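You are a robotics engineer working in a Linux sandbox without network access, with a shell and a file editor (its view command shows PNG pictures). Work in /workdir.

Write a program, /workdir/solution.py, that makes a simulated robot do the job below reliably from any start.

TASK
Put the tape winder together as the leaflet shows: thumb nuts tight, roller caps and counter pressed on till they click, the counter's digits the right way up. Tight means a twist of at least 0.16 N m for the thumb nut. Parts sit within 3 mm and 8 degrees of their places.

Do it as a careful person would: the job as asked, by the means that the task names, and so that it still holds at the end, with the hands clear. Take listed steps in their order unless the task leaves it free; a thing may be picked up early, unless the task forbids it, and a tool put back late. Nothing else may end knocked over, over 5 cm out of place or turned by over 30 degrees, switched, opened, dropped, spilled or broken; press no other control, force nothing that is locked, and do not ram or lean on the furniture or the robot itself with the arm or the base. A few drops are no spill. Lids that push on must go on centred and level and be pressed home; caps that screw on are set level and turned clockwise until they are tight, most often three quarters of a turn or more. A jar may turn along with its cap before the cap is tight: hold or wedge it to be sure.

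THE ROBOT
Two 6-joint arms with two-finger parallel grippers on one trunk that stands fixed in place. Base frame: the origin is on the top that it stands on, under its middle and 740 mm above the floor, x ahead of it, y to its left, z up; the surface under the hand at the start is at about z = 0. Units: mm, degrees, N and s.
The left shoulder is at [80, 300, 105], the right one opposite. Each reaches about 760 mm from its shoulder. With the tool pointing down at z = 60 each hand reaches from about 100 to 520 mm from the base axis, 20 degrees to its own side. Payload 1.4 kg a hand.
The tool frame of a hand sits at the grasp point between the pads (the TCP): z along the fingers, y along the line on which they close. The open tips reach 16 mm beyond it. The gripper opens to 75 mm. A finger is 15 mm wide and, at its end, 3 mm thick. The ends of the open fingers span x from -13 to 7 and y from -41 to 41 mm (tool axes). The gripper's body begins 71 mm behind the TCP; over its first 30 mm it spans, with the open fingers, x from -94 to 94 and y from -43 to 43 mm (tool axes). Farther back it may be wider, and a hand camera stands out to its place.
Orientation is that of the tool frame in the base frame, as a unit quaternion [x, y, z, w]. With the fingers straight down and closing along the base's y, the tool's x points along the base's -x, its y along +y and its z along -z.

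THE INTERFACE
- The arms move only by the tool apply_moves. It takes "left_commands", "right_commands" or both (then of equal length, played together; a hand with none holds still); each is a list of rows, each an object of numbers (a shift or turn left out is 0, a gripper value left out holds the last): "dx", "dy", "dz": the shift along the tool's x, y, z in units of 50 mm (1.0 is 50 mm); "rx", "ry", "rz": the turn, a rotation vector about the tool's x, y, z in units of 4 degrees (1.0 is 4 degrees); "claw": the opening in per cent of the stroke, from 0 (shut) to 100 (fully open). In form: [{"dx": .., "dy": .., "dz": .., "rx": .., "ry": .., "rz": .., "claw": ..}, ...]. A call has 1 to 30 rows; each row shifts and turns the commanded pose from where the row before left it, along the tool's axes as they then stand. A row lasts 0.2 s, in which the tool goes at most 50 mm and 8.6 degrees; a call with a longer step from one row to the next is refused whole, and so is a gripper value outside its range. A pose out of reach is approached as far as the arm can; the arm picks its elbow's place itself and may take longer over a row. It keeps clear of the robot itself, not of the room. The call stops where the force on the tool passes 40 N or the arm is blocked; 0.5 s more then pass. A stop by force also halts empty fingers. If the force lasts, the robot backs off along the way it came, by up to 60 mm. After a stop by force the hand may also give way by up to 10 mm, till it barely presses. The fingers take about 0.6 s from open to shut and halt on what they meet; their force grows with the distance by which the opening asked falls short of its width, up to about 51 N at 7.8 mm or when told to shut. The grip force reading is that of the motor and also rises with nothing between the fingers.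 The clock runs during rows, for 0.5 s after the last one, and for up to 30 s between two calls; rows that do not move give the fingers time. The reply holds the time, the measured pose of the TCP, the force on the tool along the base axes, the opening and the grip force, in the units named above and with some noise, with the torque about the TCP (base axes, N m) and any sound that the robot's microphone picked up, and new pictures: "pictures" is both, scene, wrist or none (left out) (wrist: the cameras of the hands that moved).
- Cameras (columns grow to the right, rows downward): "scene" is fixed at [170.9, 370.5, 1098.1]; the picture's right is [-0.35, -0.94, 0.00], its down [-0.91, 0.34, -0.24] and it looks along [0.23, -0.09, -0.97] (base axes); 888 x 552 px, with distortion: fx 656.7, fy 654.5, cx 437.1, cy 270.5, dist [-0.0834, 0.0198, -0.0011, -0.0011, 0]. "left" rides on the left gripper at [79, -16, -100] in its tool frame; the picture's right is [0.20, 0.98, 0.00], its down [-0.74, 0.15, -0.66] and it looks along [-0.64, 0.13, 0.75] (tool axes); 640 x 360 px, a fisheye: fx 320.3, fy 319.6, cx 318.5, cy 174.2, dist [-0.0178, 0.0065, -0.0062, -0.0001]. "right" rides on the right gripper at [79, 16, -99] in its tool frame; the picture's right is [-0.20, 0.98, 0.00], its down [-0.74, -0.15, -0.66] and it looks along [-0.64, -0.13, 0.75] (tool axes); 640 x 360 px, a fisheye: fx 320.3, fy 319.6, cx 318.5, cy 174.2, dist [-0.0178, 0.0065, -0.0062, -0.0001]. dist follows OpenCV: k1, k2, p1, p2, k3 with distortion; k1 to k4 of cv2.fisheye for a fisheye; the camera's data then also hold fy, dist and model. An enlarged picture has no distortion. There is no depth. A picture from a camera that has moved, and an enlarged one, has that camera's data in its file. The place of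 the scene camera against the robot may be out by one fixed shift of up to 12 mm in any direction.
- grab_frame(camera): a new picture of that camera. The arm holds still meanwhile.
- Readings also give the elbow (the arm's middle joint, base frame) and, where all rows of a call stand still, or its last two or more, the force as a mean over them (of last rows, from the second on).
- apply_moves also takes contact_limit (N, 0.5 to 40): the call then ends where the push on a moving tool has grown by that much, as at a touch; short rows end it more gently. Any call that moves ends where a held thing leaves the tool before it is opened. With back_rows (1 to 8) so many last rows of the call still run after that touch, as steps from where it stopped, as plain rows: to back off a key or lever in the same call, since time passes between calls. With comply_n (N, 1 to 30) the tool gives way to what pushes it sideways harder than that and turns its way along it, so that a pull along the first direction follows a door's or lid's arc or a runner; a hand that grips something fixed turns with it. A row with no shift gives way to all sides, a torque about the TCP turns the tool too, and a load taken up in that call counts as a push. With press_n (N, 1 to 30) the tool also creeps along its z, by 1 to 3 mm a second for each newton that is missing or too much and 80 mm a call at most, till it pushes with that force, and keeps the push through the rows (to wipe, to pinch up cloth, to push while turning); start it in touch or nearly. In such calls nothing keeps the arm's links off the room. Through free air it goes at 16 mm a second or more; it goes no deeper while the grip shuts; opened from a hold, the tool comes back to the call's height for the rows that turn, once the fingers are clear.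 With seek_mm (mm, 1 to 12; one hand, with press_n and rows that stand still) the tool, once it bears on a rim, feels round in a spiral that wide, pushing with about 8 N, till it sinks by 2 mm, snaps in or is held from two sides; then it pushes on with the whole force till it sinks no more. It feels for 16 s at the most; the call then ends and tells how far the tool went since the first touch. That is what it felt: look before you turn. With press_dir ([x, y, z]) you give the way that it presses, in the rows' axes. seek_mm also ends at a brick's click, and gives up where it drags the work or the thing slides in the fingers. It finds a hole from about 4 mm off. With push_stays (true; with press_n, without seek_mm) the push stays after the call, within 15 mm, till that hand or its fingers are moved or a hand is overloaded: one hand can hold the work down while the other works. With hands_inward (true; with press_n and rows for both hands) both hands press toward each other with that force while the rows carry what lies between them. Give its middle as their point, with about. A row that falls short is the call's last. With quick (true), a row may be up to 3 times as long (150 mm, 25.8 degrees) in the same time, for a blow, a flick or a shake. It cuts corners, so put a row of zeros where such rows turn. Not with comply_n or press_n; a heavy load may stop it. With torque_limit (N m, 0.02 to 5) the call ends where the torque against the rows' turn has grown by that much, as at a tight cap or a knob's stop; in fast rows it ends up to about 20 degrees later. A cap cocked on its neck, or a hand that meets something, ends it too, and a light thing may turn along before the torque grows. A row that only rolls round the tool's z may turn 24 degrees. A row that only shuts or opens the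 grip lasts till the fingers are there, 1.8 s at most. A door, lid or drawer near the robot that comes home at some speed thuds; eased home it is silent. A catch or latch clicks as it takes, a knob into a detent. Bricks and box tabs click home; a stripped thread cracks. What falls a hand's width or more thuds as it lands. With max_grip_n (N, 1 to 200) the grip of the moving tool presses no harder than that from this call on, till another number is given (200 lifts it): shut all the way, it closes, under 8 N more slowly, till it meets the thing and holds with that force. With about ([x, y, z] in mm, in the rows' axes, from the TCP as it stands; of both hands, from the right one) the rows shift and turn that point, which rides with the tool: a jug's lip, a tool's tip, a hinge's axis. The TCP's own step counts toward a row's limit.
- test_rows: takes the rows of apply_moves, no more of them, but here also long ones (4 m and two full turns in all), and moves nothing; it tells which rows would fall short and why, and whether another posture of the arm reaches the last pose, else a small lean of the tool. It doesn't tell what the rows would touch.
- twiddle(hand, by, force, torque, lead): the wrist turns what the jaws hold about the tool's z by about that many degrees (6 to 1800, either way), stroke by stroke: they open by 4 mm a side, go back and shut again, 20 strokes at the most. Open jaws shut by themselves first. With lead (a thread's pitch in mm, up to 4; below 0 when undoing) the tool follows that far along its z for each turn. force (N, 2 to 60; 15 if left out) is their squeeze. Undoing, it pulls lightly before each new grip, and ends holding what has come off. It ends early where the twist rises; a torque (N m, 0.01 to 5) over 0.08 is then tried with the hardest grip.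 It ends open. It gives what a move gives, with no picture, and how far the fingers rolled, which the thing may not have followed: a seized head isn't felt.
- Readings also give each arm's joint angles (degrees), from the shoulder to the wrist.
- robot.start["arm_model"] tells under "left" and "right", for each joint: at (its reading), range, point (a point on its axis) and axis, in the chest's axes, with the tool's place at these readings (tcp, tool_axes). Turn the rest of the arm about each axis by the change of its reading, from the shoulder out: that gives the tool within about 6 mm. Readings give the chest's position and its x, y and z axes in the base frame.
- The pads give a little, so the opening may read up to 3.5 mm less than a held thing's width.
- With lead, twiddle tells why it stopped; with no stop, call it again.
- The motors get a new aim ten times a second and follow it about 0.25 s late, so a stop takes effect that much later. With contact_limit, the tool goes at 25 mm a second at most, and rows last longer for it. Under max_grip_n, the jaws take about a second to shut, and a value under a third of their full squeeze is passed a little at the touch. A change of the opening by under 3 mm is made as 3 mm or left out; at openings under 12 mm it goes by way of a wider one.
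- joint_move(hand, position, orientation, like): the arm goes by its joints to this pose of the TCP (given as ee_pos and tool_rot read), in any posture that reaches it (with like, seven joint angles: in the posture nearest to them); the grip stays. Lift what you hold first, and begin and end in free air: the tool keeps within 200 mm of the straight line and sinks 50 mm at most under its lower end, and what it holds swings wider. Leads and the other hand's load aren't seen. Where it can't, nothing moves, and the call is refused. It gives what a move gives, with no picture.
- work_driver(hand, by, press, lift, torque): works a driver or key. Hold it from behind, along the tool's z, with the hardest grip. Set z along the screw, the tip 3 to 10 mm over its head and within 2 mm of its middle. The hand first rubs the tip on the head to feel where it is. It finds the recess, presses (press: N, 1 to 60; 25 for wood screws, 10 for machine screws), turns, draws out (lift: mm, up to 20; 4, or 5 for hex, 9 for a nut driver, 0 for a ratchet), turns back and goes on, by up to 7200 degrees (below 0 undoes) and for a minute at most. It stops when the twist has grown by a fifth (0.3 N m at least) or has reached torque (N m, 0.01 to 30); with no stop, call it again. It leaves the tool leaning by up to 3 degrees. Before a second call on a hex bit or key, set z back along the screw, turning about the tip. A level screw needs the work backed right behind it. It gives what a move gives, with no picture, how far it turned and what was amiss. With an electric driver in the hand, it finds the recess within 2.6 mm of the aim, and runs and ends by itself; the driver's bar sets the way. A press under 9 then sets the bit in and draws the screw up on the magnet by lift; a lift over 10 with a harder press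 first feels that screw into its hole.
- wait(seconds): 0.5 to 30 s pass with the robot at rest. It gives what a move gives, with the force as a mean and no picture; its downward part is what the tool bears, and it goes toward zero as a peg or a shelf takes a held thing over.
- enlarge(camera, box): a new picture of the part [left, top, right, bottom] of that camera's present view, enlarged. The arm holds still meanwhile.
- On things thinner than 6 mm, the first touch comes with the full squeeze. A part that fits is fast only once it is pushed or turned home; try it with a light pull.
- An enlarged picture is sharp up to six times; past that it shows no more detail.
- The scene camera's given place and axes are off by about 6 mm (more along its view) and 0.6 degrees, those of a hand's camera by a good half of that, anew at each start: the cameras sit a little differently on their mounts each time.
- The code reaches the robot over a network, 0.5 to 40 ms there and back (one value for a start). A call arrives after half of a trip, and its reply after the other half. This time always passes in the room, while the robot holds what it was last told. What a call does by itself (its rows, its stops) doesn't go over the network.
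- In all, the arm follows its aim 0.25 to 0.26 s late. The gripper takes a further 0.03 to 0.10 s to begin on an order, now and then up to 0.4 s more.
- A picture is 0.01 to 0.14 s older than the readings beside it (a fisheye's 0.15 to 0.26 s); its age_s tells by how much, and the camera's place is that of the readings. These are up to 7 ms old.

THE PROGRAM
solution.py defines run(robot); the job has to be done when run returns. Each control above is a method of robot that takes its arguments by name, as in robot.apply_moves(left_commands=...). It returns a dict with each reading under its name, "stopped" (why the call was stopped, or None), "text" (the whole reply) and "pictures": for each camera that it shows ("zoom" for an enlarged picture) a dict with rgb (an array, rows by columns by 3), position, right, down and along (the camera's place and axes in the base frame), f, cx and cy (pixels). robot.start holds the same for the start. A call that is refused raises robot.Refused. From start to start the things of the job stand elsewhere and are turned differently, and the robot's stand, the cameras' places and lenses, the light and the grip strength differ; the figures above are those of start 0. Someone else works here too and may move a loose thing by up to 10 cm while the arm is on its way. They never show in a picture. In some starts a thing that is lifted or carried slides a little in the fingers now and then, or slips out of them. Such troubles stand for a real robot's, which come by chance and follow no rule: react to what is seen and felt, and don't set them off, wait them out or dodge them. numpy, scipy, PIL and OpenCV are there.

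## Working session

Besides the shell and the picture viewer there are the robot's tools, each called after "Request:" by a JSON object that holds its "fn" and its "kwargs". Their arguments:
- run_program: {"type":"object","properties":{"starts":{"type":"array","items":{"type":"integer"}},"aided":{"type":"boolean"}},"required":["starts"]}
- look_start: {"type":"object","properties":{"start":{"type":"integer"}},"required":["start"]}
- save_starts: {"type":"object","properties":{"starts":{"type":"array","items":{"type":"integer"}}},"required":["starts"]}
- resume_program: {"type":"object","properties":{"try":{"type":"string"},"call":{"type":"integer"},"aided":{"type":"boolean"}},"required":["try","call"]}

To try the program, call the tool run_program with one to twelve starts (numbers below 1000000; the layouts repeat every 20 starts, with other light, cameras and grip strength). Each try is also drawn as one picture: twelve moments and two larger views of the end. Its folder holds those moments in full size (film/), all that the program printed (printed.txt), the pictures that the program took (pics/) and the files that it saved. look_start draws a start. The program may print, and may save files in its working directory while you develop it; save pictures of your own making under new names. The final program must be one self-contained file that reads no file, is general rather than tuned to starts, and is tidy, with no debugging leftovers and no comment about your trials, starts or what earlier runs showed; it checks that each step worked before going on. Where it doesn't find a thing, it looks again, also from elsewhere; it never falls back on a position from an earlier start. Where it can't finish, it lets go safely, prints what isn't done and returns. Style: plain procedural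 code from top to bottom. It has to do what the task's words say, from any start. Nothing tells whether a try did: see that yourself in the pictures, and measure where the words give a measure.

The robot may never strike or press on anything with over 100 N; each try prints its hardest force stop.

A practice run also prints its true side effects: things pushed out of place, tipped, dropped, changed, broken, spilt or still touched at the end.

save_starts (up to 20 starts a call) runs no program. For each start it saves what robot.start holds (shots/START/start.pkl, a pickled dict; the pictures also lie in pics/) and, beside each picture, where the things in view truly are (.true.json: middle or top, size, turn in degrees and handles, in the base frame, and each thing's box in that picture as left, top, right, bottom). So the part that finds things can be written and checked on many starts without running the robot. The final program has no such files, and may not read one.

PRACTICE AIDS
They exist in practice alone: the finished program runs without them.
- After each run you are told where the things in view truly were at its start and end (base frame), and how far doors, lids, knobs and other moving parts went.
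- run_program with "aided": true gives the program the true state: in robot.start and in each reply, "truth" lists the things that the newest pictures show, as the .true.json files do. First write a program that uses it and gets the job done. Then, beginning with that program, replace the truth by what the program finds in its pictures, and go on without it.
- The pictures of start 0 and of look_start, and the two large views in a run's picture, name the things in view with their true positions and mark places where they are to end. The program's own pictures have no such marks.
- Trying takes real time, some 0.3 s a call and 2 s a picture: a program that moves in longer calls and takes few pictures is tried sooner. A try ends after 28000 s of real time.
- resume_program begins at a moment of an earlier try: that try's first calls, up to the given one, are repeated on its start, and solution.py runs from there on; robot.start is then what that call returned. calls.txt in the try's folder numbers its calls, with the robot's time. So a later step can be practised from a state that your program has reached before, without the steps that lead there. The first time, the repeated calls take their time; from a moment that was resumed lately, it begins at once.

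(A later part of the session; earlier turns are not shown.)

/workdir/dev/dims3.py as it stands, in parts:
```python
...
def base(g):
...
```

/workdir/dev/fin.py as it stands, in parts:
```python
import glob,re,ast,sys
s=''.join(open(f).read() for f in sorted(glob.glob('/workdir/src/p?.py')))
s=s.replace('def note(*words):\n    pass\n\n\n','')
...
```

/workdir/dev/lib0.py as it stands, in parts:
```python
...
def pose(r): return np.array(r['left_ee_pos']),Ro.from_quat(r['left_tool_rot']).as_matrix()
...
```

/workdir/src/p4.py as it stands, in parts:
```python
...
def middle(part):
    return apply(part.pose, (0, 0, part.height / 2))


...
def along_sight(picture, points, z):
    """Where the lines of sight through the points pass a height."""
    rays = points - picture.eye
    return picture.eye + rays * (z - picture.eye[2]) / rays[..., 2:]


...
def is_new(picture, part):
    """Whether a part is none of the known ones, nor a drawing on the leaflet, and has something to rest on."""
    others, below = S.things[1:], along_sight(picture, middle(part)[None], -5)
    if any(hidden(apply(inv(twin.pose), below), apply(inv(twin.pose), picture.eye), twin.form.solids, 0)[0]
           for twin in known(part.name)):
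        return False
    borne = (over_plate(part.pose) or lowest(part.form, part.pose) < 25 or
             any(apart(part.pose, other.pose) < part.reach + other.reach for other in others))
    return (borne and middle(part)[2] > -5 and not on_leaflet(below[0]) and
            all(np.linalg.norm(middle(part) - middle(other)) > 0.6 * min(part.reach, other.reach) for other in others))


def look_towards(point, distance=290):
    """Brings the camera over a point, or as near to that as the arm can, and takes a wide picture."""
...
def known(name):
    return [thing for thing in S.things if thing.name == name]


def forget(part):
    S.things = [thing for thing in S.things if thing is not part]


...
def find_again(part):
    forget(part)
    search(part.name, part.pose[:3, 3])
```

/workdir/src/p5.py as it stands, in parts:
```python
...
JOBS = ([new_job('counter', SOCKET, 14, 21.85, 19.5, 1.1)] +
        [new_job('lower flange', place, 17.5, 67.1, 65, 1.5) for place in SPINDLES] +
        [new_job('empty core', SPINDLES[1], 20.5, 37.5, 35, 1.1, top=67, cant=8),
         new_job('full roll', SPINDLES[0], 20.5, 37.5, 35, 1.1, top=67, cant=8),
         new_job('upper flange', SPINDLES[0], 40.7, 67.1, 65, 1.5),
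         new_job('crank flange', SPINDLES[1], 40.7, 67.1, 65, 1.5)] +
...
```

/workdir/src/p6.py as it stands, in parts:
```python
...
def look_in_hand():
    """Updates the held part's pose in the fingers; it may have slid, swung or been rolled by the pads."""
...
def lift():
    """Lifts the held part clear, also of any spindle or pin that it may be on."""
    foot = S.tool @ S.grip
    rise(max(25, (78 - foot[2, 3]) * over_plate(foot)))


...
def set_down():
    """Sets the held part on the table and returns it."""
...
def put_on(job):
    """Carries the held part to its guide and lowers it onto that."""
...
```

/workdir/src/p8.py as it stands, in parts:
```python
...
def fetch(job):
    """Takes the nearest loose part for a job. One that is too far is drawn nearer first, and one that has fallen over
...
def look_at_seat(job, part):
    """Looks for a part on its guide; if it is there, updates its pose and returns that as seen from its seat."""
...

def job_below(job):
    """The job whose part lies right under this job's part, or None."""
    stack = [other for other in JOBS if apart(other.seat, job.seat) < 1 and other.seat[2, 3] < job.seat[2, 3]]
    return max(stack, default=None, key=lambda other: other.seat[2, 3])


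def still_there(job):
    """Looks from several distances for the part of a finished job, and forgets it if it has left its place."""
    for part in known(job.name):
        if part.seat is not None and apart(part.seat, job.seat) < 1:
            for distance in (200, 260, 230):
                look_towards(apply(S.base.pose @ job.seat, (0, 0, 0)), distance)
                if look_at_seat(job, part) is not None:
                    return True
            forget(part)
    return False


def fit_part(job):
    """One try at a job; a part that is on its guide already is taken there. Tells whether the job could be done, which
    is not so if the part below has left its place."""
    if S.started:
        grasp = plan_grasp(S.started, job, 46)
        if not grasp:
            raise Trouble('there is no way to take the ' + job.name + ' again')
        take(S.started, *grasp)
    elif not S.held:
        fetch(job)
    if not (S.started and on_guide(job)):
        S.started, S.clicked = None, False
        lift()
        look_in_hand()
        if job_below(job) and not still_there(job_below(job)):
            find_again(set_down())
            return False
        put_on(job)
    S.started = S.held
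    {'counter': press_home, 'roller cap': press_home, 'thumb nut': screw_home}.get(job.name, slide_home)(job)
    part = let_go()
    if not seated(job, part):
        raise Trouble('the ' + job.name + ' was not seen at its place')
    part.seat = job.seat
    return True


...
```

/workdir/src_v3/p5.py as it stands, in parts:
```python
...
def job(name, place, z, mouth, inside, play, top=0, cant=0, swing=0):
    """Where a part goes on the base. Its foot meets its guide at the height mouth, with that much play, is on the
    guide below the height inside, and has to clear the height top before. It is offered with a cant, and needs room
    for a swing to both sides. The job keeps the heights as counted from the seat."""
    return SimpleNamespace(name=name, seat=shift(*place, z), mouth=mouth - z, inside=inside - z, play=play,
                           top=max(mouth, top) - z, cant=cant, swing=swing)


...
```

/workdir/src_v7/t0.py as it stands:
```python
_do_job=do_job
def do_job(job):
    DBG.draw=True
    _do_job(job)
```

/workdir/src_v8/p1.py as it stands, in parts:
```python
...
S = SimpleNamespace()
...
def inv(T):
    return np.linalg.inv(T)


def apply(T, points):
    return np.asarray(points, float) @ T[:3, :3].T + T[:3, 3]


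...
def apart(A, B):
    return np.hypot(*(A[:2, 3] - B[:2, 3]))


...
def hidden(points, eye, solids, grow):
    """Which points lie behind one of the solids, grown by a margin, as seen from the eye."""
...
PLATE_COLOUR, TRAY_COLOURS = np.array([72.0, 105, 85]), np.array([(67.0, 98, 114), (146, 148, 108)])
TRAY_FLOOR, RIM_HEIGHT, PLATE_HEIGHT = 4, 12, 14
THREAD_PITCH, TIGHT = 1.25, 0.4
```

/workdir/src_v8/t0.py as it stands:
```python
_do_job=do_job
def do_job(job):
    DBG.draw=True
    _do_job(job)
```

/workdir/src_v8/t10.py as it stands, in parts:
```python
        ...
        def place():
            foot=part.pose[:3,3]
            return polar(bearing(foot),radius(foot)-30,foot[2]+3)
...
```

```bash
cd /workdir; cp -r src src_v9; python3 - <<'E'
import re
def rep(f,a,b):
    s=open(f).read(); assert s.count(a)==1,(f,a,s.count(a)); open(f,'w').write(s.replace(a,b))
import glob
def where(a): 
    r=[f for f in glob.glob('src/p?.py') if a in open(f).read()]; assert len(r)==1,(a,r); return r[0]
def R(a,b): rep(where(a),a,b)
R('''    """Whether a part is none of the known ones, nor a drawing on the leaflet, and has something to rest on."""
    others, below = S.things[1:], along_sight(picture, middle(part)[None], -5)
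    if any(hidden(apply(inv(twin.pose), below), apply(inv(twin.pose), picture.eye), twin.form.solids, 0)[0]
           for twin in known(part.name)):
        return False
''','''    """Whether a part is near the work, is none of the known ones, nor a drawing on the leaflet, and has something to
    rest on."""
    others, below = S.things[1:], along_sight(picture, middle(part)[None], -5)
    if apart(part.pose, S.base.pose) > WORK_RADIUS:
        return False
    if any(hidden(apply(inv(twin.pose), below), apply(inv(twin.pose), picture.eye), twin.form.solids, 0)[0]
           for twin in known(part.name)):
        return False
''')
R('''TRAY_FLOOR, RIM_HEIGHT, PLATE_HEIGHT = 4, 12, 14
''','''TRAY_FLOOR, RIM_HEIGHT, PLATE_HEIGHT, WORK_RADIUS = 4, 12, 14, 530
''')
R('''def job_below(job):
    """The job whose part lies right under this job's part, or None."""
    stack = [other for other in JOBS if apart(other.seat, job.seat) < 1 and other.seat[2, 3] < job.seat[2, 3]]
    return max(stack, default=None, key=lambda other: other.seat[2, 3])


def still_there(job):
    """Looks from several distances for the part of a finished job, and forgets it if it has left its place."""
    for part in known(job.name):
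        if part.seat is not None and apart(part.seat, job.seat) < 1:
            for distance in (200, 260, 230):
                look_towards(apply(S.base.pose @ job.seat, (0, 0, 0)), distance)
                if look_at_seat(job, part) is not None:
                    return True
            forget(part)
    return False
''','''def job_below(job):
    """The job whose part lies right under this job's part, or None."""
    stack = [other for other in JOBS if apart(other.seat, job.seat) < 1 and other.seat[2, 3] < job.seat[2, 3]]
    return max(stack, default=None, key=lambda other: other.seat[2, 3])


def part_of(job):
    """The part of a finished job."""
    return next(part for part in known(job.name) if part.seat is not None and apart(part.seat, job.seat) < 1)


def still_there(job):
    """Looks from several distances whether the part of a finished job is at its place."""
    for distance in (200, 260, 230):
        look_towards(apply(S.base.pose @ job.seat, (0, 0, 0)), distance)
        if look_at_seat(job, part_of(job)) is not None:
            return True
    return False
''')
R('''    """One try at a job; a part that is on its guide already is taken there. Tells whether the job could be done, which
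    is not so if the part below has left its place."""
''','''    """One try at a job; a part that is on its guide already is taken there. Tells whether the job could be done, which
    is not so if the part below has left its place: that is made sure of by a second look with an empty hand."""
    below = job_below(job)
''')
R('''        if job_below(job) and not still_there(job_below(job)):
            find_again(set_down())
            return False
        put_on(job)
''','''        if below and not still_there(below):
            find_again(set_down())
            if not still_there(below):
                forget(part_of(below))
                return False
            fetch(job)
            lift()
            look_in_hand()
        put_on(job)
''')
E
cat > src/t24.py <<'E'
_still=still_there
FAKED=set()
def still_there(job):
    ok=_still(job)
    i=[j is job for j in JOBS].index(True)
    mine=(2,3,6,10) if S.base.pose[0,3]>420 else (1,4,5,11)
    if ok and i in mine and i not in FAKED:
        FAKED.add(i)
        return False
    return ok
E
cat src/t0.py; tail -5 src/t0.py; cat src/t23.py | head -3; cat src/t22.py; sh b.sh t24; python3 -c "import solution"; python3 dev/fin.py /tmp/f.py
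```

```text
_do_job=do_job
def do_job(job):
    DBG.draw=True
    return _do_job(job)
_do_job=do_job
def do_job(job):
    DBG.draw=True
    return _do_job(job)
_still=still_there
FAKED=set()
def still_there(job):
import glob
def run(robot):
    vars(S).update(pickle.load(open(sorted(glob.glob('/workdir/runs/061_start139/ck*.pkl'))[0],'rb')))
    S.robot=robot;S.aim=None;S.base.form=BASE;DBG.calls=459;DBG.draw=DBG.keep=True
    take_in(robot.start);S.aim=S.q;S.command=forward(S.q);anchor()
    for p in S.things:
        if p.name in KINDS: vars(p).update(vars(KINDS[p.name]))
    for job in JOBS[:8]:
        nearest_loose(job.name).seat=job.seat
    place_base(S.base.pose)
    left=list(JOBS[8:])
    try:
        assemble(left);print('crank',square_crank())
    except Trouble as t: print('Giving up',t)
    withdraw();print([j.name for j in left])
1939 lines
```

Request:
{"fn": "run_program", "kwargs": {"starts": [140,141]}}

```text
start 140: the program ran to its end; ended at 1889 s after 990 calls; force stops 0; side effects: none; picture: runs/065_start140/film.png
truly, at the start (base frame, mm): winder base middle [438.0, 298.0, 34.0], turned -131.0 degrees; lower flange middle [778.0, 445.0, 14.0], turned -135.0 degrees; lower flange middle [693.0, 361.0, 14.0], turned -135.0 degrees; full roll middle [701.0, 539.0, 14.0], turned -135.0 degrees; upper flange middle [375.0, 42.0, 12.0], turned -135.0 degrees; empty core middle [647.0, 484.0, 14.0], turned -135.0 degrees; crank flange middle [290.0, -42.0, 12.0], turned -135.0 degrees; guide roller middle [331.0, 120.0, 16.0], turned -135.0 degrees; guide roller middle [293.0, 82.0, 16.0], turned -135.0 degrees; guide roller middle [255.0, 44.0, 16.0], turned -135.0 degrees; thumb nut middle [170.0, 47.0, 13.0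], turned 135.0 degrees; thumb nut middle [214.0, 3.0, 13.0], turned 135.0 degrees; roller cap middle [287.0, 164.0, 11.0], turned 135.0 degrees; roller cap middle [249.0, 126.0, 11.0], turned 135.0 degrees; roller cap middle [211.0, 88.0, 11.0], turned 135.0 degrees; counter middle [595.0, 433.0, 23.0], turned -135.0 degrees
truly, at the end (base frame, mm): winder base middle [438.0, 298.0, 34.0], turned -131.0 degrees; lower flange middle [397.0, 220.0, 28.0], turned -148.0 degrees; lower flange middle [509.0, 350.0, 28.0], turned -123.0 degrees; full roll middle [509.0, 350.0, 31.0], turned -136.0 degrees; upper flange middle [509.0, 350.0, 49.0], turned -87.0 degrees; empty core middle [396.0, 220.0, 31.0], turned -163.0 degrees; crank flange middle [397.0, 220.0, 49.0], turned -131.0 degrees; guide roller middle [408.0, 324.0, 30.0], turned -142.0 degrees; guide roller middle [354.0, 289.0, 30.0], turned -96.0 degrees; guide roller middle [435.0, 383.0, 30.0], turned -73.0 degrees; thumb nut middle [510.0, 350.0, 67.0], turned -148.0 degrees; thumb nut middle [397.0, 220.0, 67.0], turned -174.0 degrees; roller cap middle [354.0, 289.0, 50.0], turned 173.0 degrees; roller cap middle [435.0, 383.0, 50.0], turned -174.0 degrees; roller cap middle [408.0, 324.0, 50.0], turned -169.0 degrees; counter middle [461.0, 279.0, 33.0], turned -131.0 degrees
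Trying again: no way was found to take the thumb nut
Trying again: the guide roller was not where it had been
The tape winder is put together.

start 141: the program ran to its end; ended at 2569 s after 1290 calls; force stops 0; side effects: none; picture: runs/065_start141/film.png
truly, at the start (base frame, mm): winder base middle [373.0, 290.0, 34.0], turned -131.0 degrees; lower flange middle [707.0, 445.0, 14.0], turned -135.0 degrees; lower flange middle [622.0, 361.0, 14.0], turned -135.0 degrees; full roll middle [631.0, 539.0, 14.0], turned -135.0 degrees; upper flange middle [304.0, 42.0, 12.0], turned -135.0 degrees; empty core middle [576.0, 484.0, 14.0], turned -135.0 degrees; crank flange middle [219.0, -42.0, 12.0], turned -135.0 degrees; guide roller middle [260.0, 120.0, 16.0], turned -135.0 degrees; guide roller middle [222.0, 82.0, 16.0], turned -135.0 degrees; guide roller middle [184.0, 44.0, 16.0], turned -135.0 degrees; thumb nut middle [99.0, 47.0, 13.0], turned 135.0 degrees; thumb nut middle [143.0, 3.0, 13.0], turned 135.0 degrees; roller cap middle [216.0, 164.0, 11.0], turned 135.0 degrees; roller cap middle [178.0, 126.0, 11.0], turned 135.0 degrees; roller cap middle [140.0, 88.0, 11.0], turned 135.0 degrees; counter middle [525.0, 433.0, 23.0], turned -135.0 degrees
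truly, at the end (base frame, mm): winder base middle [373.0, 290.0, 34.0], turned -131.0 degrees; lower flange middle [331.0, 213.0, 28.0], turned -159.0 degrees; lower flange middle [445.0, 341.0, 28.0], turned -132.0 degrees; full roll middle [445.0, 341.0, 31.0], turned -143.0 degrees; upper flange middle [445.0, 342.0, 49.0], turned -88.0 degrees; empty core middle [330.0, 213.0, 31.0], turned -179.0 degrees; crank flange middle [331.0, 212.0, 49.0], turned -134.0 degrees; guide roller middle [370.0, 375.0, 30.0], turned -85.0 degrees; guide roller middle [342.0, 317.0, 30.0], turned -82.0 degrees; guide roller middle [288.0, 282.0, 30.0], turned -73.0 degrees; thumb nut middle [331.0, 212.0, 67.0], turned 163.0 degrees; thumb nut middle [445.0, 341.0, 67.0], turned -143.0 degrees; roller cap middle [370.0, 375.0, 50.0], turned 138.0 degrees; roller cap middle [343.0, 317.0, 50.0], turned -169.0 degrees; roller cap middle [288.0, 282.0, 50.0], turned -164.0 degrees; counter middle [395.0, 270.0, 33.0], turned -131.0 degrees
Trying again: the arm fell short
Trying again: the arm fell short
The tape winder is put together.
```

```bash
cd /workdir; grep -n -B14 -A8 "TROUBLE" runs/065_start141/log.txt | cut -c1-260; echo ------; grep -n -B14 -A6 "TROUBLE no way" runs/065_start140/log.txt | cut -c1-220
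```

```text
692-[644]    stray? thumb nut [ 17.52 -46.84  24.9 ] lean 45.0 45.94 0.13 165 0.39
693-[644]    stray? thumb nut [ 17.75 -43.43  20.25] lean 22.0 23.09 0.04 162 0.37
694-[644]    stray? thumb nut [ 18.19 -45.62  18.23] lean 22.0 22.66 0.03 163 0.38
695-[644]    stray? thumb nut [ 16.69 -50.04  14.31] lean 0.0 3.09 0.05 163 0.42
696-[644]    stray? thumb nut [ 26.62 -47.39  16.93] lean 180.0 177.02 0.15 188 0.31
697-[648]    stray? thumb nut [102.03  -7.65  21.27] lean 90.0 92.5 0.11 168 1.21
698-[648]    stray? thumb nut [98.01  2.51 20.35] lean 90.0 90.25 0.07 201 1.37
699-[648]    stray? thumb nut [93.81  3.74 17.13] lean 90.0 89.33 0.11 168 1.61
700-[648]    stray? thumb nut [107.88 -16.17  23.8 ] lean 90.0 92.01 0.07 169 1.3
701-[649]    stray? thumb nut [ 42.25 -30.62  16.82] lean 90.0 91.43 0.3 204 0.44
702-[649]    stray? thumb nut [ 36.31 -29.65  25.62] lean 90.0 89.61 0.36 233 0.65
703-[649]    stray? thumb nut [ 44.21 -23.31  26.23] lean 90.0 91.1 0.22 168 0.43
704-[649]    stray? thumb nut [ 39.54 -32.59  25.62] lean 90.0 89.85 0.23 167 0.49
705-[650]    >> apply_moves {} | left hand out of reach, approached as far as the arm can: row 5 (row 5: the arm would meet the robot's body; short by 5.0 mm and 1.0 degrees)
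706:[651] TROUBLE the arm fell short
707-[660]    stray? thumb nut [254.57 412.4   17.86] lean 22.0 23.48 0.21 161 0.28
708-[660]    stray? thumb nut [250.53 407.11  21.7 ] lean 22.0 21.83 0.15 161 0.32
709-[660]    stray? thumb nut [256.11 416.05  12.3 ] lean 45.0 45.45 0.28 162 0.29
710-[660]    stray? thumb nut [260.87 412.24  14.28] lean 45.0 47.17 0.09 161 0.3
711-[660]    stray? thumb nut [250.9  414.65  19.02] lean 45.0 44.17 0.36 162 0.28
712-[660]    stray? thumb nut [254.2  412.5   17.84] lean 22.0 21.1 0.21 162 0.29
713-[660]    stray? thumb nut [259.46 409.1   15.43] lean 45.0 46.99 0.22 163 0.28
714-[660]    stray? thumb nut [254.94 411.52  18.17] lean 22.0 22.66 0.19 161 0.29
--
1412-[914]    stray? thumb nut [101.17  -8.1   22.09] lean 90.0 96.52 0.17 166 1.5
1413-[914]    stray? thumb nut [93.67  0.17 19.66] lean 90.0 91.22 0.09 202 1.32
1414-[914]    stray? thumb nut [95.62 -1.   21.48] lean 90.0 94.41 0.07 168 1.19
1415-[914]    stray? thumb nut [96.4  -3.11 19.58] lean 90.0 94.49 0.11 169 1.2
1416-[915]    stray? thumb nut [ 22.8  -37.75  23.26] lean 90.0 90.93 0.16 204 0.43
1417-[915]    stray? thumb nut [ 31.17 -33.65  27.07] lean 90.0 89.09 0.4 231 0.42
1418-[915]    stray? thumb nut [ 16.33 -43.16  20.24] lean 45.0 44.11 0.16 162 0.43
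1419-[915]    stray? thumb nut [ 22.32 -46.87  20.21] lean 90.0 87.5 0.11 166 0.4
1420-[915]    stray? thumb nut [ 34.59 -27.98  24.99] lean 90.0 87.66 0.21 167 0.48
1421-[915]    stray? thumb nut [ 16.4  -49.61   8.97] lean 22.0 17.41 0.2 162 0.42
1422-[915]    stray? thumb nut [ 16.03 -46.92  13.16] lean 0.0 1.03 0.27 163 0.4
1423-[915]    stray? thumb nut [ 22.46 -38.23  26.22] lean 180.0 176.4 0.19 193 0.42
1424-[916]    stray? thumb nut [111.57   6.98  21.49] lean 90.0 90.78 0.08 203 1.53
1425-[917]    >> apply_moves {} | left hand out of reach, approached as far as the arm can: row 5 (row 5: the arm would meet the robot's body; short by 10.0 mm and 2.0 degrees)
1426:[918] TROUBLE the arm fell short
1427-[927]    stray? thumb nut [255.49 412.92  16.09] lean 22.0 22.21 0.21 162 0.3
1428-[927]    stray? thumb nut [259.08 409.81  13.5 ] lean 22.0 21.17 0.08 161 0.31
1429-[927]    stray? thumb nut [256.01 415.7   12.79] lean 45.0 44.99 0.26 162 0.31
1430-[927]    stray? thumb nut [261.17 412.97  12.33] lean 45.0 46.09 0.08 161 0.33
1431-[927]    stray? thumb nut [251.23 414.6   18.78] lean 45.0 45.65 0.32 162 0.28
1432-[927]    stray? thumb nut [254.9  413.03  16.29] lean 22.0 21.74 0.19 162 0.3
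1433-[927]    stray? thumb nut [256.72 413.78  11.22] lean 45.0 45.54 0.19 161 0.34
1434-[927]    stray? thumb nut [256.51 412.85  14.42] lean 22.0 20.65 0.19 162 0.29
------
496-[608]    stray? thumb nut [283.86 382.86   3.51] lean 22.0 15.4 0.45 163 0.27
497-[608]    stray? thumb nut [280.59 381.6    7.74] lean 22.0 16.61 0.27 162 0.26
498-[608]    stray? thumb nut [280.38 380.88   7.47] lean 0.0 0.16 0.76 163 0.27
499-[608]    stray? thumb nut [276.4  377.94  13.89] lean 22.0 25.48 0.36 162 0.28
500-[608]    stray? thumb nut [277.66 380.77  14.11] lean 45.0 41.02 0.34 160 0.28
501-[608]    stray? thumb nut [281.24 382.61   6.9 ] lean 45.0 41.25 0.26 162 0.28
502-[608]    stray? thumb nut [278.57 379.76  12.95] lean 45.0 37.11 0.38 159 0.28
503-[608]    stray? thumb nut [271.78 379.29  17.07] lean 45.0 46.76 0.31 171 0.29
504-[608]    stray? thumb nut [280.42 380.91  12.26] lean 180.0 179.84 0.49 197 0.29
505-[608]    stray? thumb nut [281.41 381.37  13.93] lean 90.0 100.58 0.33 194 0.3
506-[608]    stray? thumb nut [282.69 381.09   7.59] lean 90.0 94.79 0.22 198 0.27
507-[608]    stray? thumb nut [268.07 373.47  23.43] lean 90.0 91.16 0.23 196 0.27
508-[608]    stray? thumb nut [274.78 381.11  19.59] lean 90.0 88.13 0.19 165 0.27
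509-[608] search thumb nut [323.91 396.56  -1.8 ] [(array([280.38, 380.88,   7.47]), np.float64(0.7232698851765808))]
510:[608] TROUBLE no way was found to take the thumb nut
511-[610] plan thumb nut (np.float64(20.15733056509395), 16, 0) 0.29
512-[614] loose thumb nut [279.23 382.7   -0.7 ] moved [-1.16  1.8   0.83] lean 0.13 0.81 0.26
513-[616] loose thumb nut [278.62 383.39  -0.51] moved [-0.6   0.69  0.19] lean 0.11 0.81 0.29
514-[617]    settle [-0.76  5.13 -0.16] -> [-1.29  0.65 -0.57] [-0.03  0.01  0.    0.02  0.    0.  ]
515-[617] grasp miss [-0.1   1.31  0.6  -0.17 -1.05  0.09]
516-[618] gap 28.9 30 33.7
```

```bash
cd /workdir; grep -n -v "stray?" runs/065_start141/log.txt | awk -F'[][]' '$2>=590 && $2<=720' | cut -c1-200 | head -70; echo ------; grep -n -v "stray?" runs/065_start140/log.txt | awk -F'[][]' '$2>=575 && $2<=612' | cut -c1-220
```

```text
605:[593] search thumb nut [593.88 479.84  -2.69] [(array([345.57, 288.81,  61.21]), np.float64(0.47749791895095156)), (array([352.49, 283.07,  43.31]), np.float64(0.43487118061125596)), (array([520.7
619:[603] search thumb nut [204.83  62.78  -4.65] [(array([345.57, 288.81,  61.21]), np.float64(0.47749791895095156)), (array([352.49, 283.07,  43.31]), np.float64(0.43487118061125596)), (array([520.7
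629:[614] search thumb nut [550.54 643.39  -2.32] [(array([345.57, 288.81,  61.21]), np.float64(0.47749791895095156)), (array([352.49, 283.07,  43.31]), np.float64(0.43487118061125596)), (array([520.7
644:[627] search thumb nut [654.25 427.36  -2.72] [(array([345.57, 288.81,  61.21]), np.float64(0.47749791895095156)), (array([352.49, 283.07,  43.31]), np.float64(0.43487118061125596)), (array([520.7
686:[637] search thumb nut [272.76   3.74  -4.68] [(array([345.57, 288.81,  61.21]), np.float64(0.47749791895095156)), (array([352.49, 283.07,  43.31]), np.float64(0.43487118061125596)), (array([520.7
705:[650]    >> apply_moves {} | left hand out of reach, approached as far as the arm can: row 5 (row 5: the arm would meet the robot's body; short by 5.0 mm and 1.0 degrees)
706:[651] TROUBLE the arm fell short
754:[663] search thumb nut [376.71 290.99  -3.66] []
801:[673] search thumb nut [376.71 290.99  -3.66] []
851:[680] search thumb nut [263.51 389.4   -3.61] [(array([257.45, 418.66,  12.41]), np.float64(0.5133209996232835))]
865:[690] search thumb nut [560.11 303.82  -3.25] [(array([257.45, 418.66,  12.41]), np.float64(0.5133209996232835)), (array([532.1 , 543.9 ,  34.61]), np.float64(0.366509789106761))]
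884:[700] search thumb nut [389.54 107.59  -4.15] [(array([257.45, 418.66,  12.41]), np.float64(0.5133209996232835)), (array([532.1 , 543.9 ,  34.61]), np.float64(0.366509789106761))]
921:[707] search thumb nut [154.94 218.78  -4.31] [(array([257.45, 418.66,  12.41]), np.float64(0.5133209996232835)), (array([532.1 , 543.9 ,  34.61]), np.float64(0.366509789106761)), (array([354.85, 
944:[717] search thumb nut [394.72 540.34  -2.92] [(array([257.45, 418.66,  12.41]), np.float64(0.5133209996232835)), (array([532.1 , 543.9 ,  34.61]), np.float64(0.366509789106761)), (array([354.85, 
------
430:[575]    tighten 152.15 154.56 0.29 -2.9
431:[576]    tighten 150.65 152.93 0.31 -2.88
432:[577]    tighten 149.15 151.84 0.42 -3.29
433:[581] base [ 0.39 -0.19  0.83 -0.03  0.02 -0.01] 0.69
434:[581] on seat thumb nut [-0.19  0.28 -0.31 -0.25 -0.31  0.  ] 0.79 0.41
435:[581] ===== thumb nut None
436:[581] righting thumb nut None
469:[591] search thumb nut [439.47 299.07  11.77] []
494:[601] search thumb nut [437.02 298.05  -1.87] []
509:[608] search thumb nut [323.91 396.56  -1.8 ] [(array([280.38, 380.88,   7.47]), np.float64(0.7232698851765808))]
510:[608] TROUBLE no way was found to take the thumb nut
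511:[610] plan thumb nut (np.float64(20.15733056509395), 16, 0) 0.29
```

```bash
cd /workdir; grep -n -v "stray?" runs/065_start140/log.txt | grep -n "thumb nut" | head -20 | cut -c1-220; echo; grep -v "stray?" runs/065_start141/log.txt | grep  "thumb nut\|set down\|TROUB" | head -50 | cut -c1-130
```

```text
24:24:[50] found thumb nut [212.53   4.36   2.69] -0.0 0.91
27:27:[50] found thumb nut [168.59  48.39   2.91] 0.0 0.84
287:322:[398] ===== thumb nut None
288:323:[398] plan thumb nut (np.float64(-66.65562950945193), 16, 0) 0.47
289:324:[402] loose thumb nut [169.56  47.82   3.48] moved [ 0.97 -0.56  0.57] lean 0.12 0.73 0.27
290:325:[404] loose thumb nut [170.25  48.39   3.49] moved [0.69 0.57 0.01] lean 0.15 0.8 0.32
296:331:[410] held thumb nut [ 0.21  0.1   0.24 -0.01 -0.37 -0.  ] 0.87
300:376:[428] search thumb nut [278.29 383.34   2.44] [(array([444.11, 295.06,  18.35]), np.float64(0.6318000884491787))]
303:379:[432] plan thumb nut (np.float64(-62.70898475232148), 16, 0) 0.04
304:380:[436] loose thumb nut [212.92   4.18   3.22] moved [ 0.38 -0.18  0.53] lean 0.1 0.78 0.35
305:381:[438] loose thumb nut [212.42   4.47   3.87] moved [-0.5   0.29  0.65] lean 0.18 0.83 0.26
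309:385:[442] held thumb nut [ 0.3  -0.02 -0.46 -0.39 -0.42 -0.  ] 0.91
317:393:[450] held thumb nut [ 0.39 -0.05 -0.   -0.25 -2.06 -0.  ] 0.92
324:400:[477] held thumb nut [-1.41 -1.45  0.57 -0.2   0.32  0.  ] 0.9
328:404:[500] held thumb nut [-0.58 -0.79  0.34 -0.   -0.14 -0.  ] 0.91
332:408:[523] held thumb nut [-0.38 -0.67 -0.26  0.15 -0.11 -0.  ] 0.87
336:412:[546] held thumb nut [-0.79 -1.34  0.37 -0.06 -0.02 -0.  ] 0.9
341:417:[559] held thumb nut [-1.31 -1.18  0.59  0.65 -0.31  0.  ] 0.94
358:434:[581] on seat thumb nut [-0.19  0.28 -0.31 -0.25 -0.31  0.  ] 0.79 0.41
359:435:[581] ===== thumb nut None

[50] found thumb nut [148.73   2.43   3.89] 0.0 0.94
[50] found thumb nut [104.54  45.5    3.32] -0.0 0.9
[222] set down [255.34 419.13  19.61] 1.06
[277] set down [254.09 418.75  23.64] 1.94
[344] ===== thumb nut None
[344] plan thumb nut (np.float64(-50.07320419273351), 16, 0) 4.35
[348] loose thumb nut [104.19  45.62   3.46] moved [-0.36  0.12  0.14] lean 0.13 0.84 0.27
[350] loose thumb nut [104.09  46.02   4.23] moved [-0.09  0.4   0.77] lean 0.18 0.87 0.28
[354] held thumb nut [ 0.45  0.07 -0.37 -0.27 -0.37  0.  ] 0.83
[366] held thumb nut [-0.04  0.02 -0.17  0.1  -2.53 -0.  ] 0.87
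[393] held thumb nut [-1.64 -1.03  0.96  0.01  0.27  0.  ] 0.86
[416] held thumb nut [-1.41 -1.17  0.63 -0.08  0.18  0.  ] 0.91
[439] held thumb nut [-1.67 -1.22  0.31  0.13  0.26  0.  ] 0.85
[462] held thumb nut [-1.47 -1.19  0.52  0.29  0.23 -0.  ] 0.9
[475] held thumb nut [-1.11 -0.93  0.33  0.26 -0.18  0.  ] 0.96
[494] on seat thumb nut [-0.18  0.47 -0.29  0.45 -0.56  0.  ] 0.82 0.43
[494] ===== thumb nut None
[494] plan thumb nut (np.float64(-73.39617507201683), 16, 0) 0.06
[498] loose thumb nut [148.95   2.88   3.16] moved [ 0.22  0.45 -0.74] lean 0.15 0.86 0.25
[500] loose thumb nut [148.92   2.56   3.66] moved [-0.03 -0.32  0.51] lean 0.2 0.93 0.31
[505] held thumb nut [ 0.18  0.05 -0.03 -0.14 -0.32 -0.  ] 0.93
[509] set down [254.64 418.95  23.66] 1.76
[523] search thumb nut [258.29 420.43   2.04] []
[530] search thumb nut [263.51 389.4   -3.61] [(array([345.57, 288.81,  61.21]), np.float64(0.47749791895095156))]
[543] search thumb nut [376.71 290.99  -3.66] [(array([345.57, 288.81,  61.21]), np.float64(0.47749791895095156))]
[553] search thumb nut [394.72 540.34  -2.92] [(array([345.57, 288.81,  61.21]), np.float64(0.47749791895095156))]
[560] search thumb nut [154.94 218.78  -4.31] [(array([345.57, 288.81,  61.21]), np.float64(0.47749791895095156)), (array([352.49,
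[573] search thumb nut [560.11 303.82  -3.25] [(array([345.57, 288.81,  61.21]), np.float64(0.47749791895095156)), (array([352.49,
[583] search thumb nut [389.54 107.59  -4.15] [(array([345.57, 288.81,  61.21]), np.float64(0.47749791895095156)), (array([352.49,
[593] search thumb nut [593.88 479.84  -2.69] [(array([345.57, 288.81,  61.21]), np.float64(0.47749791895095156)), (array([352.49,
[603] search thumb nut [204.83  62.78  -4.65] [(array([345.57, 288.81,  61.21]), np.float64(0.47749791895095156)), (array([352.49,
[614] search thumb nut [550.54 643.39  -2.32] [(array([345.57, 288.81,  61.21]), np.float64(0.47749791895095156)), (array([352.49,
[627] search thumb nut [654.25 427.36  -2.72] [(array([345.57, 288.81,  61.21]), np.float64(0.47749791895095156)), (array([352.49,
[637] search thumb nut [272.76   3.74  -4.68] [(array([345.57, 288.81,  61.21]), np.float64(0.47749791895095156)), (array([352.49,
[651] TROUBLE the arm fell short
[663] search thumb nut [376.71 290.99  -3.66] []
[673] search thumb nut [376.71 290.99  -3.66] []
[680] search thumb nut [263.51 389.4   -3.61] [(array([257.45, 418.66,  12.41]), np.float64(0.5133209996232835))]
[690] search thumb nut [560.11 303.82  -3.25] [(array([257.45, 418.66,  12.41]), np.float64(0.5133209996232835)), (array([532.1 , 
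[700] search thumb nut [389.54 107.59  -4.15] [(array([257.45, 418.66,  12.41]), np.float64(0.5133209996232835)), (array([532.1 , 
[707] search thumb nut [154.94 218.78  -4.31] [(array([257.45, 418.66,  12.41]), np.float64(0.5133209996232835)), (array([532.1 , 
[717] search thumb nut [394.72 540.34  -2.92] [(array([257.45, 418.66,  12.41]), np.float64(0.5133209996232835)), (array([532.1 , 
[727] search thumb nut [204.83  62.78  -4.65] [(array([257.45, 418.66,  12.41]), np.float64(0.5133209996232835)), (array([532.1 , 
[737] search thumb nut [593.88 479.84  -2.69] [(array([257.45, 418.66,  12.41]), np.float64(0.5133209996232835)), (array([532.1 , 
[747] search thumb nut [272.76   3.74  -4.68] [(array([257.45, 418.66,  12.41]), np.float64(0.5133209996232835)), (array([532.1 , 
[760] search thumb nut [654.25 427.36  -2.72] [(array([257.45, 418.66,  12.41]), np.float64(0.5133209996232835)), (array([532.1 , 
[770] search thumb nut [550.54 643.39  -2.32] [(array([257.45, 418.66,  12.41]), np.float64(0.5133209996232835)), (array([532.1 , 
[780] search thumb nut [146.45 -65.35  -5.13] [(array([257.45, 418.66,  12.41]), np.float64(0.5133209996232835)), (array([532.1 , 
[780] righting thumb nut (np.float64(96.73235687966263), np.float64(-14.006970468625582), 45, 0)
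[785] loose thumb nut [255.46 418.75  22.17] moved [-1.95  0.17  0.76] lean 178.14 0.46 0.57
```

```bash
cd /workdir; cat dev/vc.py; awk -F'[][]' '$2>=510 && $2<=531' runs/065_start141/log.txt | cut -c1-150 | head -80; ls runs/065_start141 | grep "_c5[12][0-9].jpg" | head -60 | tr '\n' ' '
```

```text
# raw zoom pictures at calls: vc.py RUN "[calls]" cols width
import sys,glob,os,cv2;sys.path.insert(0,'/workdir/dev');from sheet import sheet
d=sorted(glob.glob('/workdir/runs/'+sys.argv[1]+'*'))[-1]
calls=[int(l.split()[0]) for l in open(d+'/calls.txt') if 'enlarge' in l]
fs=sorted(glob.glob(d+'/pics/*zoom.png'),key=lambda f:int(os.path.basename(f).split('_')[0]))
calls=calls[len(calls)-len(fs):]
ims=[]
for c in eval(sys.argv[2]):
    if c in calls:
        im=cv2.imread(fs[calls.index(c)])[...,::-1].copy();cv2.putText(im,str(c),(5,40),0,1.3,(255,255,0),3);ims.append(im)
sheet(ims,'/workdir/pics/s.png',int(sys.argv[3]),None,int(sys.argv[4]))
[520]    stray? thumb nut [251.77 414.73  19.55] lean 22.0 25.14 0.49 160 0.35
[520]    stray? thumb nut [252.12 414.81  17.54] lean 45.0 37.75 0.52 160 0.35
[520]    stray? thumb nut [250.26 412.24  22.85] lean 22.0 23.47 0.39 159 0.35
[520]    stray? thumb nut [254.57 417.07  12.31] lean 45.0 35.26 0.48 160 0.35
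[520]    stray? thumb nut [254.23 414.89  13.26] lean 22.0 21.74 0.38 160 0.36
[520]    stray? thumb nut [252.34 412.33  19.71] lean 45.0 41.84 0.43 162 0.35
[520]    stray? thumb nut [251.59 413.4   17.33] lean 0.0 2.6 0.45 163 0.34
[520]    stray? thumb nut [245.66 410.92  26.77] lean 22.0 22.12 0.33 162 0.35
[520]    stray? thumb nut [256.46 416.71   9.91] lean 45.0 41.59 0.43 162 0.36
[520]    stray? thumb nut [257.7  418.96  12.04] lean 90.0 83.59 0.32 167 0.35
[520]    stray? thumb nut [249.42 410.06  29.14] lean 90.0 84.19 0.28 164 0.32
[520]    stray? thumb nut [254.32 417.75  16.93] lean 90.0 88.21 0.27 163 0.35
[520]    stray? thumb nut [256.75 418.32  10.81] lean 180.0 179.53 0.52 189 0.34
[520]    stray? thumb nut [245.45 407.27  30.88] lean 90.0 94.38 0.2 196 0.35
[521]    stray? thumb nut [542.22 292.44  21.39] lean 45.0 43.16 0.47 245 1.17
[521]    stray? thumb nut [482.41 298.14  56.42] lean 45.0 43.19 0.39 241 1.18
[521]    stray? thumb nut [526.26 290.52  18.74] lean 45.0 44.38 0.28 160 0.4
[521]    stray? thumb nut [540.85 308.96  18.06] lean 22.0 20.7 0.12 145 1.09
[521]    stray? thumb nut [486.81 311.34  52.01] lean 22.0 18.82 0.1 162 1.12
[521]    stray? thumb nut [542.85 307.02  15.24] lean 22.0 21.52 0.11 152 1.11
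[521]    stray? thumb nut [482.05 309.24  51.55] lean 22.0 21.17 0.14 167 1.12
[522]    stray? thumb nut [378.42 286.66  48.85] lean 45.0 47.98 0.31 160 0.93
[522]    stray? thumb nut [359.76 288.6   57.06] lean 45.0 47.12 0.35 218 0.99
[522]    stray? thumb nut [378.24 283.18  46.95] lean 45.0 44.21 0.33 162 0.93
[522]    stray? thumb nut [377.44 285.27  48.8 ] lean 45.0 46.24 0.37 162 0.94
[522]    stray? thumb nut [360.89 285.05  62.85] lean 90.0 91.99 0.25 163 0.93
[522]    stray? thumb nut [374.49 284.36  53.85] lean 22.0 25.9 0.26 169 0.71
[522]    stray? thumb nut [387.96 278.49  48.14] lean 22.0 20.42 0.3 158 1.34
[522]    stray? thumb nut [405.04 279.07  22.  ] lean 90.0 90.0 0.0 0 9
[522]    stray? thumb nut [363.18 284.76  60.63] lean 22.0 26.66 0.24 165 1.08
[522]    stray? thumb nut [368.45 284.64  57.93] lean 90.0 91.96 0.3 165 0.94
[522]    stray? thumb nut [401.89 282.23  15.88] lean 22.0 22.14 0.49 24 9
[522]    stray? thumb nut [372.38 285.11  54.07] lean 90.0 89.02 0.27 163 0.94
[522]    stray? thumb nut [423.61 277.44  14.04] lean 0.0 1.17 0.0 0 9
[522]    stray? thumb nut [430.13 275.14  16.  ] lean 180.0 180.0 0.0 0 9
[522]    stray? thumb nut [378.5  283.88  46.93] lean 0.0 0.62 0.26 171 0.95
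[522]    stray? thumb nut [390.74 282.15  45.19] lean 180.0 177.62 0.31 182 0.96
[522]    stray? thumb nut [409.17 279.07  16.  ] lean 180.0 180.0 0.0 0 9
[523]    stray? thumb nut [359.2  283.47  46.72] lean 22.0 20.97 0.26 168 0.88
[523]    stray? thumb nut [357.81 287.61  50.79] lean 22.0 18.09 0.16 168 0.9
[523]    stray? thumb nut [361.95 286.9   51.02] lean 22.0 19.93 0.26 163 0.91
[523]    stray? thumb nut [357.49 286.64  52.82] lean 0.0 1.48 0.22 170 0.91
[523]    stray? thumb nut [366.29 285.9   47.13] lean 45.0 47.21 0.17 160 0.88
[523]    stray? thumb nut [389.16 275.94  18.27] lean 22.0 22.96 0.27 61 0.81
[523]    stray? thumb nut [402.03 281.8   13.48] lean 0.0 0.27 0.3 30 9
[523]    stray? thumb nut [394.07 274.41  13.06] lean 0.0 2.2 0.3 29 9
[523]    stray? thumb nut [358.97 289.43  52.05] lean 45.0 44.53 0.18 166 0.92
[523]    stray? thumb nut [389.48 271.89  18.51] lean 45.0 43.99 0.21 45 9
[523]    stray? thumb nut [390.75 277.21  18.21] lean 45.0 47.12 0.23 49 9
[523]    stray? thumb nut [366.36 285.47  49.48] lean 180.0 178.39 0.19 196 0.87
[523]    stray? thumb nut [392.14 267.28  16.  ] lean 180.0 180.0 0.0 0 9
[523]    stray? thumb nut [354.65 276.65  51.97] lean 90.0 89.48 0.17 170 0.86
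[523] search thumb nut [258.29 420.43   2.04] []
[527]    stray? thumb nut [252.76 414.88  18.33] lean 22.0 27.32 0.49 160 0.28
[527]    stray? thumb nut [253.1  414.9   16.74] lean 45.0 38.78 0.45 158 0.29
[527]    stray? thumb nut [250.77 413.48  17.82] lean 22.0 17.93 0.32 161 0.27
[527]    stray? thumb nut [254.03 415.94  14.78] lean 45.0 41.33 0.49 161 0.29
[527]    stray? thumb nut [253.13 412.97  18.01] lean 45.0 40.47 0.36 162 0.28
[527]    stray? thumb nut [254.06 414.7   14.73] lean 22.0 21.97 0.37 161 0.27
[527]    stray? thumb nut [253.59 414.88  14.41] lean 0.0 2.28 0.53 162 0.28
[527]    stray? thumb nut [244.58 408.38  28.71] lean 22.0 17.04 0.38 162 0.29
[527]    stray? thumb nut [255.13 415.58  13.39] lean 45.0 44.19 0.36 162 0.28
[527]    stray? thumb nut [246.19 406.94  35.14] lean 90.0 82.92 0.42 167 0.33
[527]    stray? thumb nut [249.18 408.99  29.75] lean 90.0 84.23 0.3 165 0.3
[527]    stray? thumb nut [256.82 418.47  12.1 ] lean 180.0 179.69 0.54 188 0.28
[527]    stray? thumb nut [255.59 418.58  15.66] lean 90.0 83.43 0.32 166 0.3
[527]    stray? thumb nut [254.05 416.09  13.62] lean 90.0 96.46 0.33 197 0.28
[528]    stray? thumb nut [544.46 290.47  21.91] lean 45.0 43.19 0.34 239 1.07
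[528]    stray? thumb nut [484.61 300.4   51.68] lean 45.0 42.86 0.29 237 1.1
[528]    stray? thumb nut [532.92 297.84  18.25] lean 45.0 49.76 0.17 149 0.94
[528]    stray? thumb nut [492.09 301.89  54.33] lean 45.0 42.55 0.21 208 1.19
[528]    stray? thumb nut [539.95 303.44  17.22] lean 22.0 23.48 0.12 156 1.05
[528]    stray? thumb nut [485.6  305.89  50.76] lean 22.0 20.7 0.11 163 1.11
[528]    stray? thumb nut [476.13 300.01  52.67] lean 22.0 21.29 0.18 168 0.98
[528]    stray? thumb nut [544.51 280.56  19.57] lean 22.0 24.2 0.18 166 0.87
[529]    stray? thumb nut [424.69 268.1   19.16] lean 45.0 45.0 0.0 0 9
[529]    stray? thumb nut [389.94 273.06  50.93] lean 22.0 19.88 0.25 154 1.41
[529]    stray? thumb nut [386.74 273.53  53.04] lean 22.0 22.43 0.25 161 1.44
[529]    stray? thumb nut [391.05 271.66  55.53] lean 45.0 40.83 0.48 219 1.13
[529]    stray? thumb nut [386.3  271.3   56.85] lean 90.0 88.52 0.2 166 1.41
```

```bash
cd /workdir; awk -F'[][]' '$2>=412 && $2<=429' runs/065_start140/log.txt | cut -c1-150 | head -80; sed -n '412,432p' runs/065_start140/calls.txt | cut -c1-150; ls runs/065_start140/pics | head -5
```

```text
[414] base [ 1.4   0.6  -0.13 -0.21 -0.11 -0.22] 0.8
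[414] on seat crank flange [ 0.04  0.05 -0.11 -0.01  0.29 -0.32] 0.82 0.81
[414] set down [275.11 382.69  23.3 ] 1.12
[425]    stray? thumb nut [276.75 380.84  13.23] lean 45.0 38.96 0.47 160 0.28
[425]    stray? thumb nut [277.58 380.89  10.1 ] lean 22.0 21.03 0.4 161 0.26
[425]    stray? thumb nut [275.34 379.98  15.31] lean 45.0 39.1 0.43 158 0.27
[425]    stray? thumb nut [267.75 377.02  23.38] lean 22.0 16.39 0.34 162 0.27
[425]    stray? thumb nut [272.71 378.1   17.9 ] lean 0.0 2.61 0.45 163 0.25
[425]    stray? thumb nut [276.5  379.52  13.66] lean 22.0 25.07 0.32 162 0.26
[425]    stray? thumb nut [281.14 383.65   6.28] lean 45.0 42.93 0.45 162 0.26
[425]    stray? thumb nut [276.08 379.05  14.87] lean 45.0 42.28 0.34 162 0.27
[425]    stray? thumb nut [269.37 377.28  22.49] lean 22.0 27.24 0.32 163 0.26
[425]    stray? thumb nut [267.38 374.93  31.83] lean 90.0 82.43 0.42 170 0.29
[425]    stray? thumb nut [277.45 382.48  16.13] lean 90.0 87.14 0.26 164 0.27
[425]    stray? thumb nut [271.24 375.94  26.41] lean 90.0 83.98 0.24 165 0.28
[425]    stray? thumb nut [279.86 382.16  11.56] lean 180.0 179.74 0.5 190 0.27
[425]    stray? thumb nut [275.61 379.8   14.16] lean 90.0 95.57 0.27 195 0.26
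[426]    stray? thumb nut [444.11 295.06  18.35] lean 45.0 43.02 0.68 144 0.3
[426]    stray? thumb nut [406.61 297.92  46.21] lean 45.0 42.54 0.43 235 0.35
[426]    stray? thumb nut [386.77 294.54  67.37] lean 45.0 41.3 0.6 233 0.54
[426]    stray? thumb nut [455.06 297.37  15.86] lean 45.0 37.82 0.18 81 9
[426]    stray? thumb nut [412.51 294.06  47.92] lean 22.0 21.92 0.11 166 0.47
[426]    stray? thumb nut [405.33 295.    46.85] lean 22.0 22.36 0.14 167 0.41
[426]    stray? thumb nut [455.39 296.26  19.11] lean 22.0 24.79 0.28 85 0.38
[426]    stray? thumb nut [458.88 284.44  17.21] lean 0.0 0.54 0.35 16 9
[426]    stray? thumb nut [453.31 291.18  16.07] lean 22.0 23.14 0.31 61 9
[427]    stray? thumb nut [486.89 323.23  23.31] lean 45.0 42.31 0.17 76 9
[427]    stray? thumb nut [448.49 319.43  43.95] lean 45.0 46.5 0.25 170 1.33
[427]    stray? thumb nut [410.25 319.88  64.66] lean 45.0 46.72 0.22 236 1.21
[427]    stray? thumb nut [425.16 312.38  55.25] lean 45.0 47.71 0.21 168 0.95
[427]    stray? thumb nut [489.43 315.29  21.65] lean 90.0 92.76 0.17 118 1.07
[427]    stray? thumb nut [429.8  317.11  55.21] lean 90.0 93.2 0.21 214 0.81
[427]    stray? thumb nut [483.65 314.85  21.2 ] lean 22.0 25.65 0.13 99 0.92
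[427]    stray? thumb nut [481.74 309.9   21.81] lean 90.0 87.19 0.17 101 1.03
[427]    stray? thumb nut [487.19 314.28  23.17] lean 90.0 90.9 0.19 80 0.75
[427]    stray? thumb nut [477.02 316.43  18.09] lean 22.0 24.99 0.23 108 0.59
[427]    stray? thumb nut [434.34 316.87  50.68] lean 22.0 21.65 0.16 170 1.12
[427]    stray? thumb nut [483.71 322.56  16.85] lean 22.0 21.82 0.17 90 0.89
[427]    stray? thumb nut [485.51 312.8   14.32] lean 0.0 2.67 0.13 73 0.59
[427]    stray? thumb nut [441.47 319.35  48.18] lean 180.0 179.38 0.19 198 0.79
[428]    stray? thumb nut [359.72 210.21  18.57] lean 45.0 40.9 0.2 97 0.71
[428]    stray? thumb nut [325.39 229.43  51.22] lean 45.0 46.03 0.22 208 0.84
[428]    stray? thumb nut [359.48 221.37  18.77] lean 45.0 35.16 0.26 100 1.08
[428]    stray? thumb nut [312.57 231.81  56.86] lean 22.0 21.04 0.13 165 0.8
[428] search thumb nut [278.29 383.34   2.44] [(array([444.11, 295.06,  18.35]), np.float64(0.6318000884491787))]
412 695.2 s joint_move
413 695.2 s enlarge
414 695.2 s enlarge
415 699.4 s apply_moves
416 700.1 s joint_move
417 703.5 s apply_moves
418 704.6 s apply_moves
419 705.5 s apply_moves
420 706.6 s apply_moves
421 708.1 s apply_moves
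422 710.3 s apply_moves
423 711.0 s joint_move
424 711.1 s enlarge
425 719.1 s enlarge
426 721.0 s enlarge
427 722.1 s enlarge
428 723.9 s enlarge
429 728.0 s apply_moves
430 728.7 s joint_move
431 728.7 s enlarge
432 728.7 s enlarge
000_left.json
000_left.png
000_right.json
000_right.png
000_scene.json
```

```bash
cd /workdir; python3 dev/vc.py 065_start141 "[519,520,526,527]" 2 700; cp pics/s.png pics/a.png; python3 dev/vc.py 065_start140 "[424,425,426,608]" 2 700; cp pics/s.png pics/b.png; ls runs/065_start141 | grep "_c520.jpg" | tr '\n' ' '
```

```text
(no output)
```

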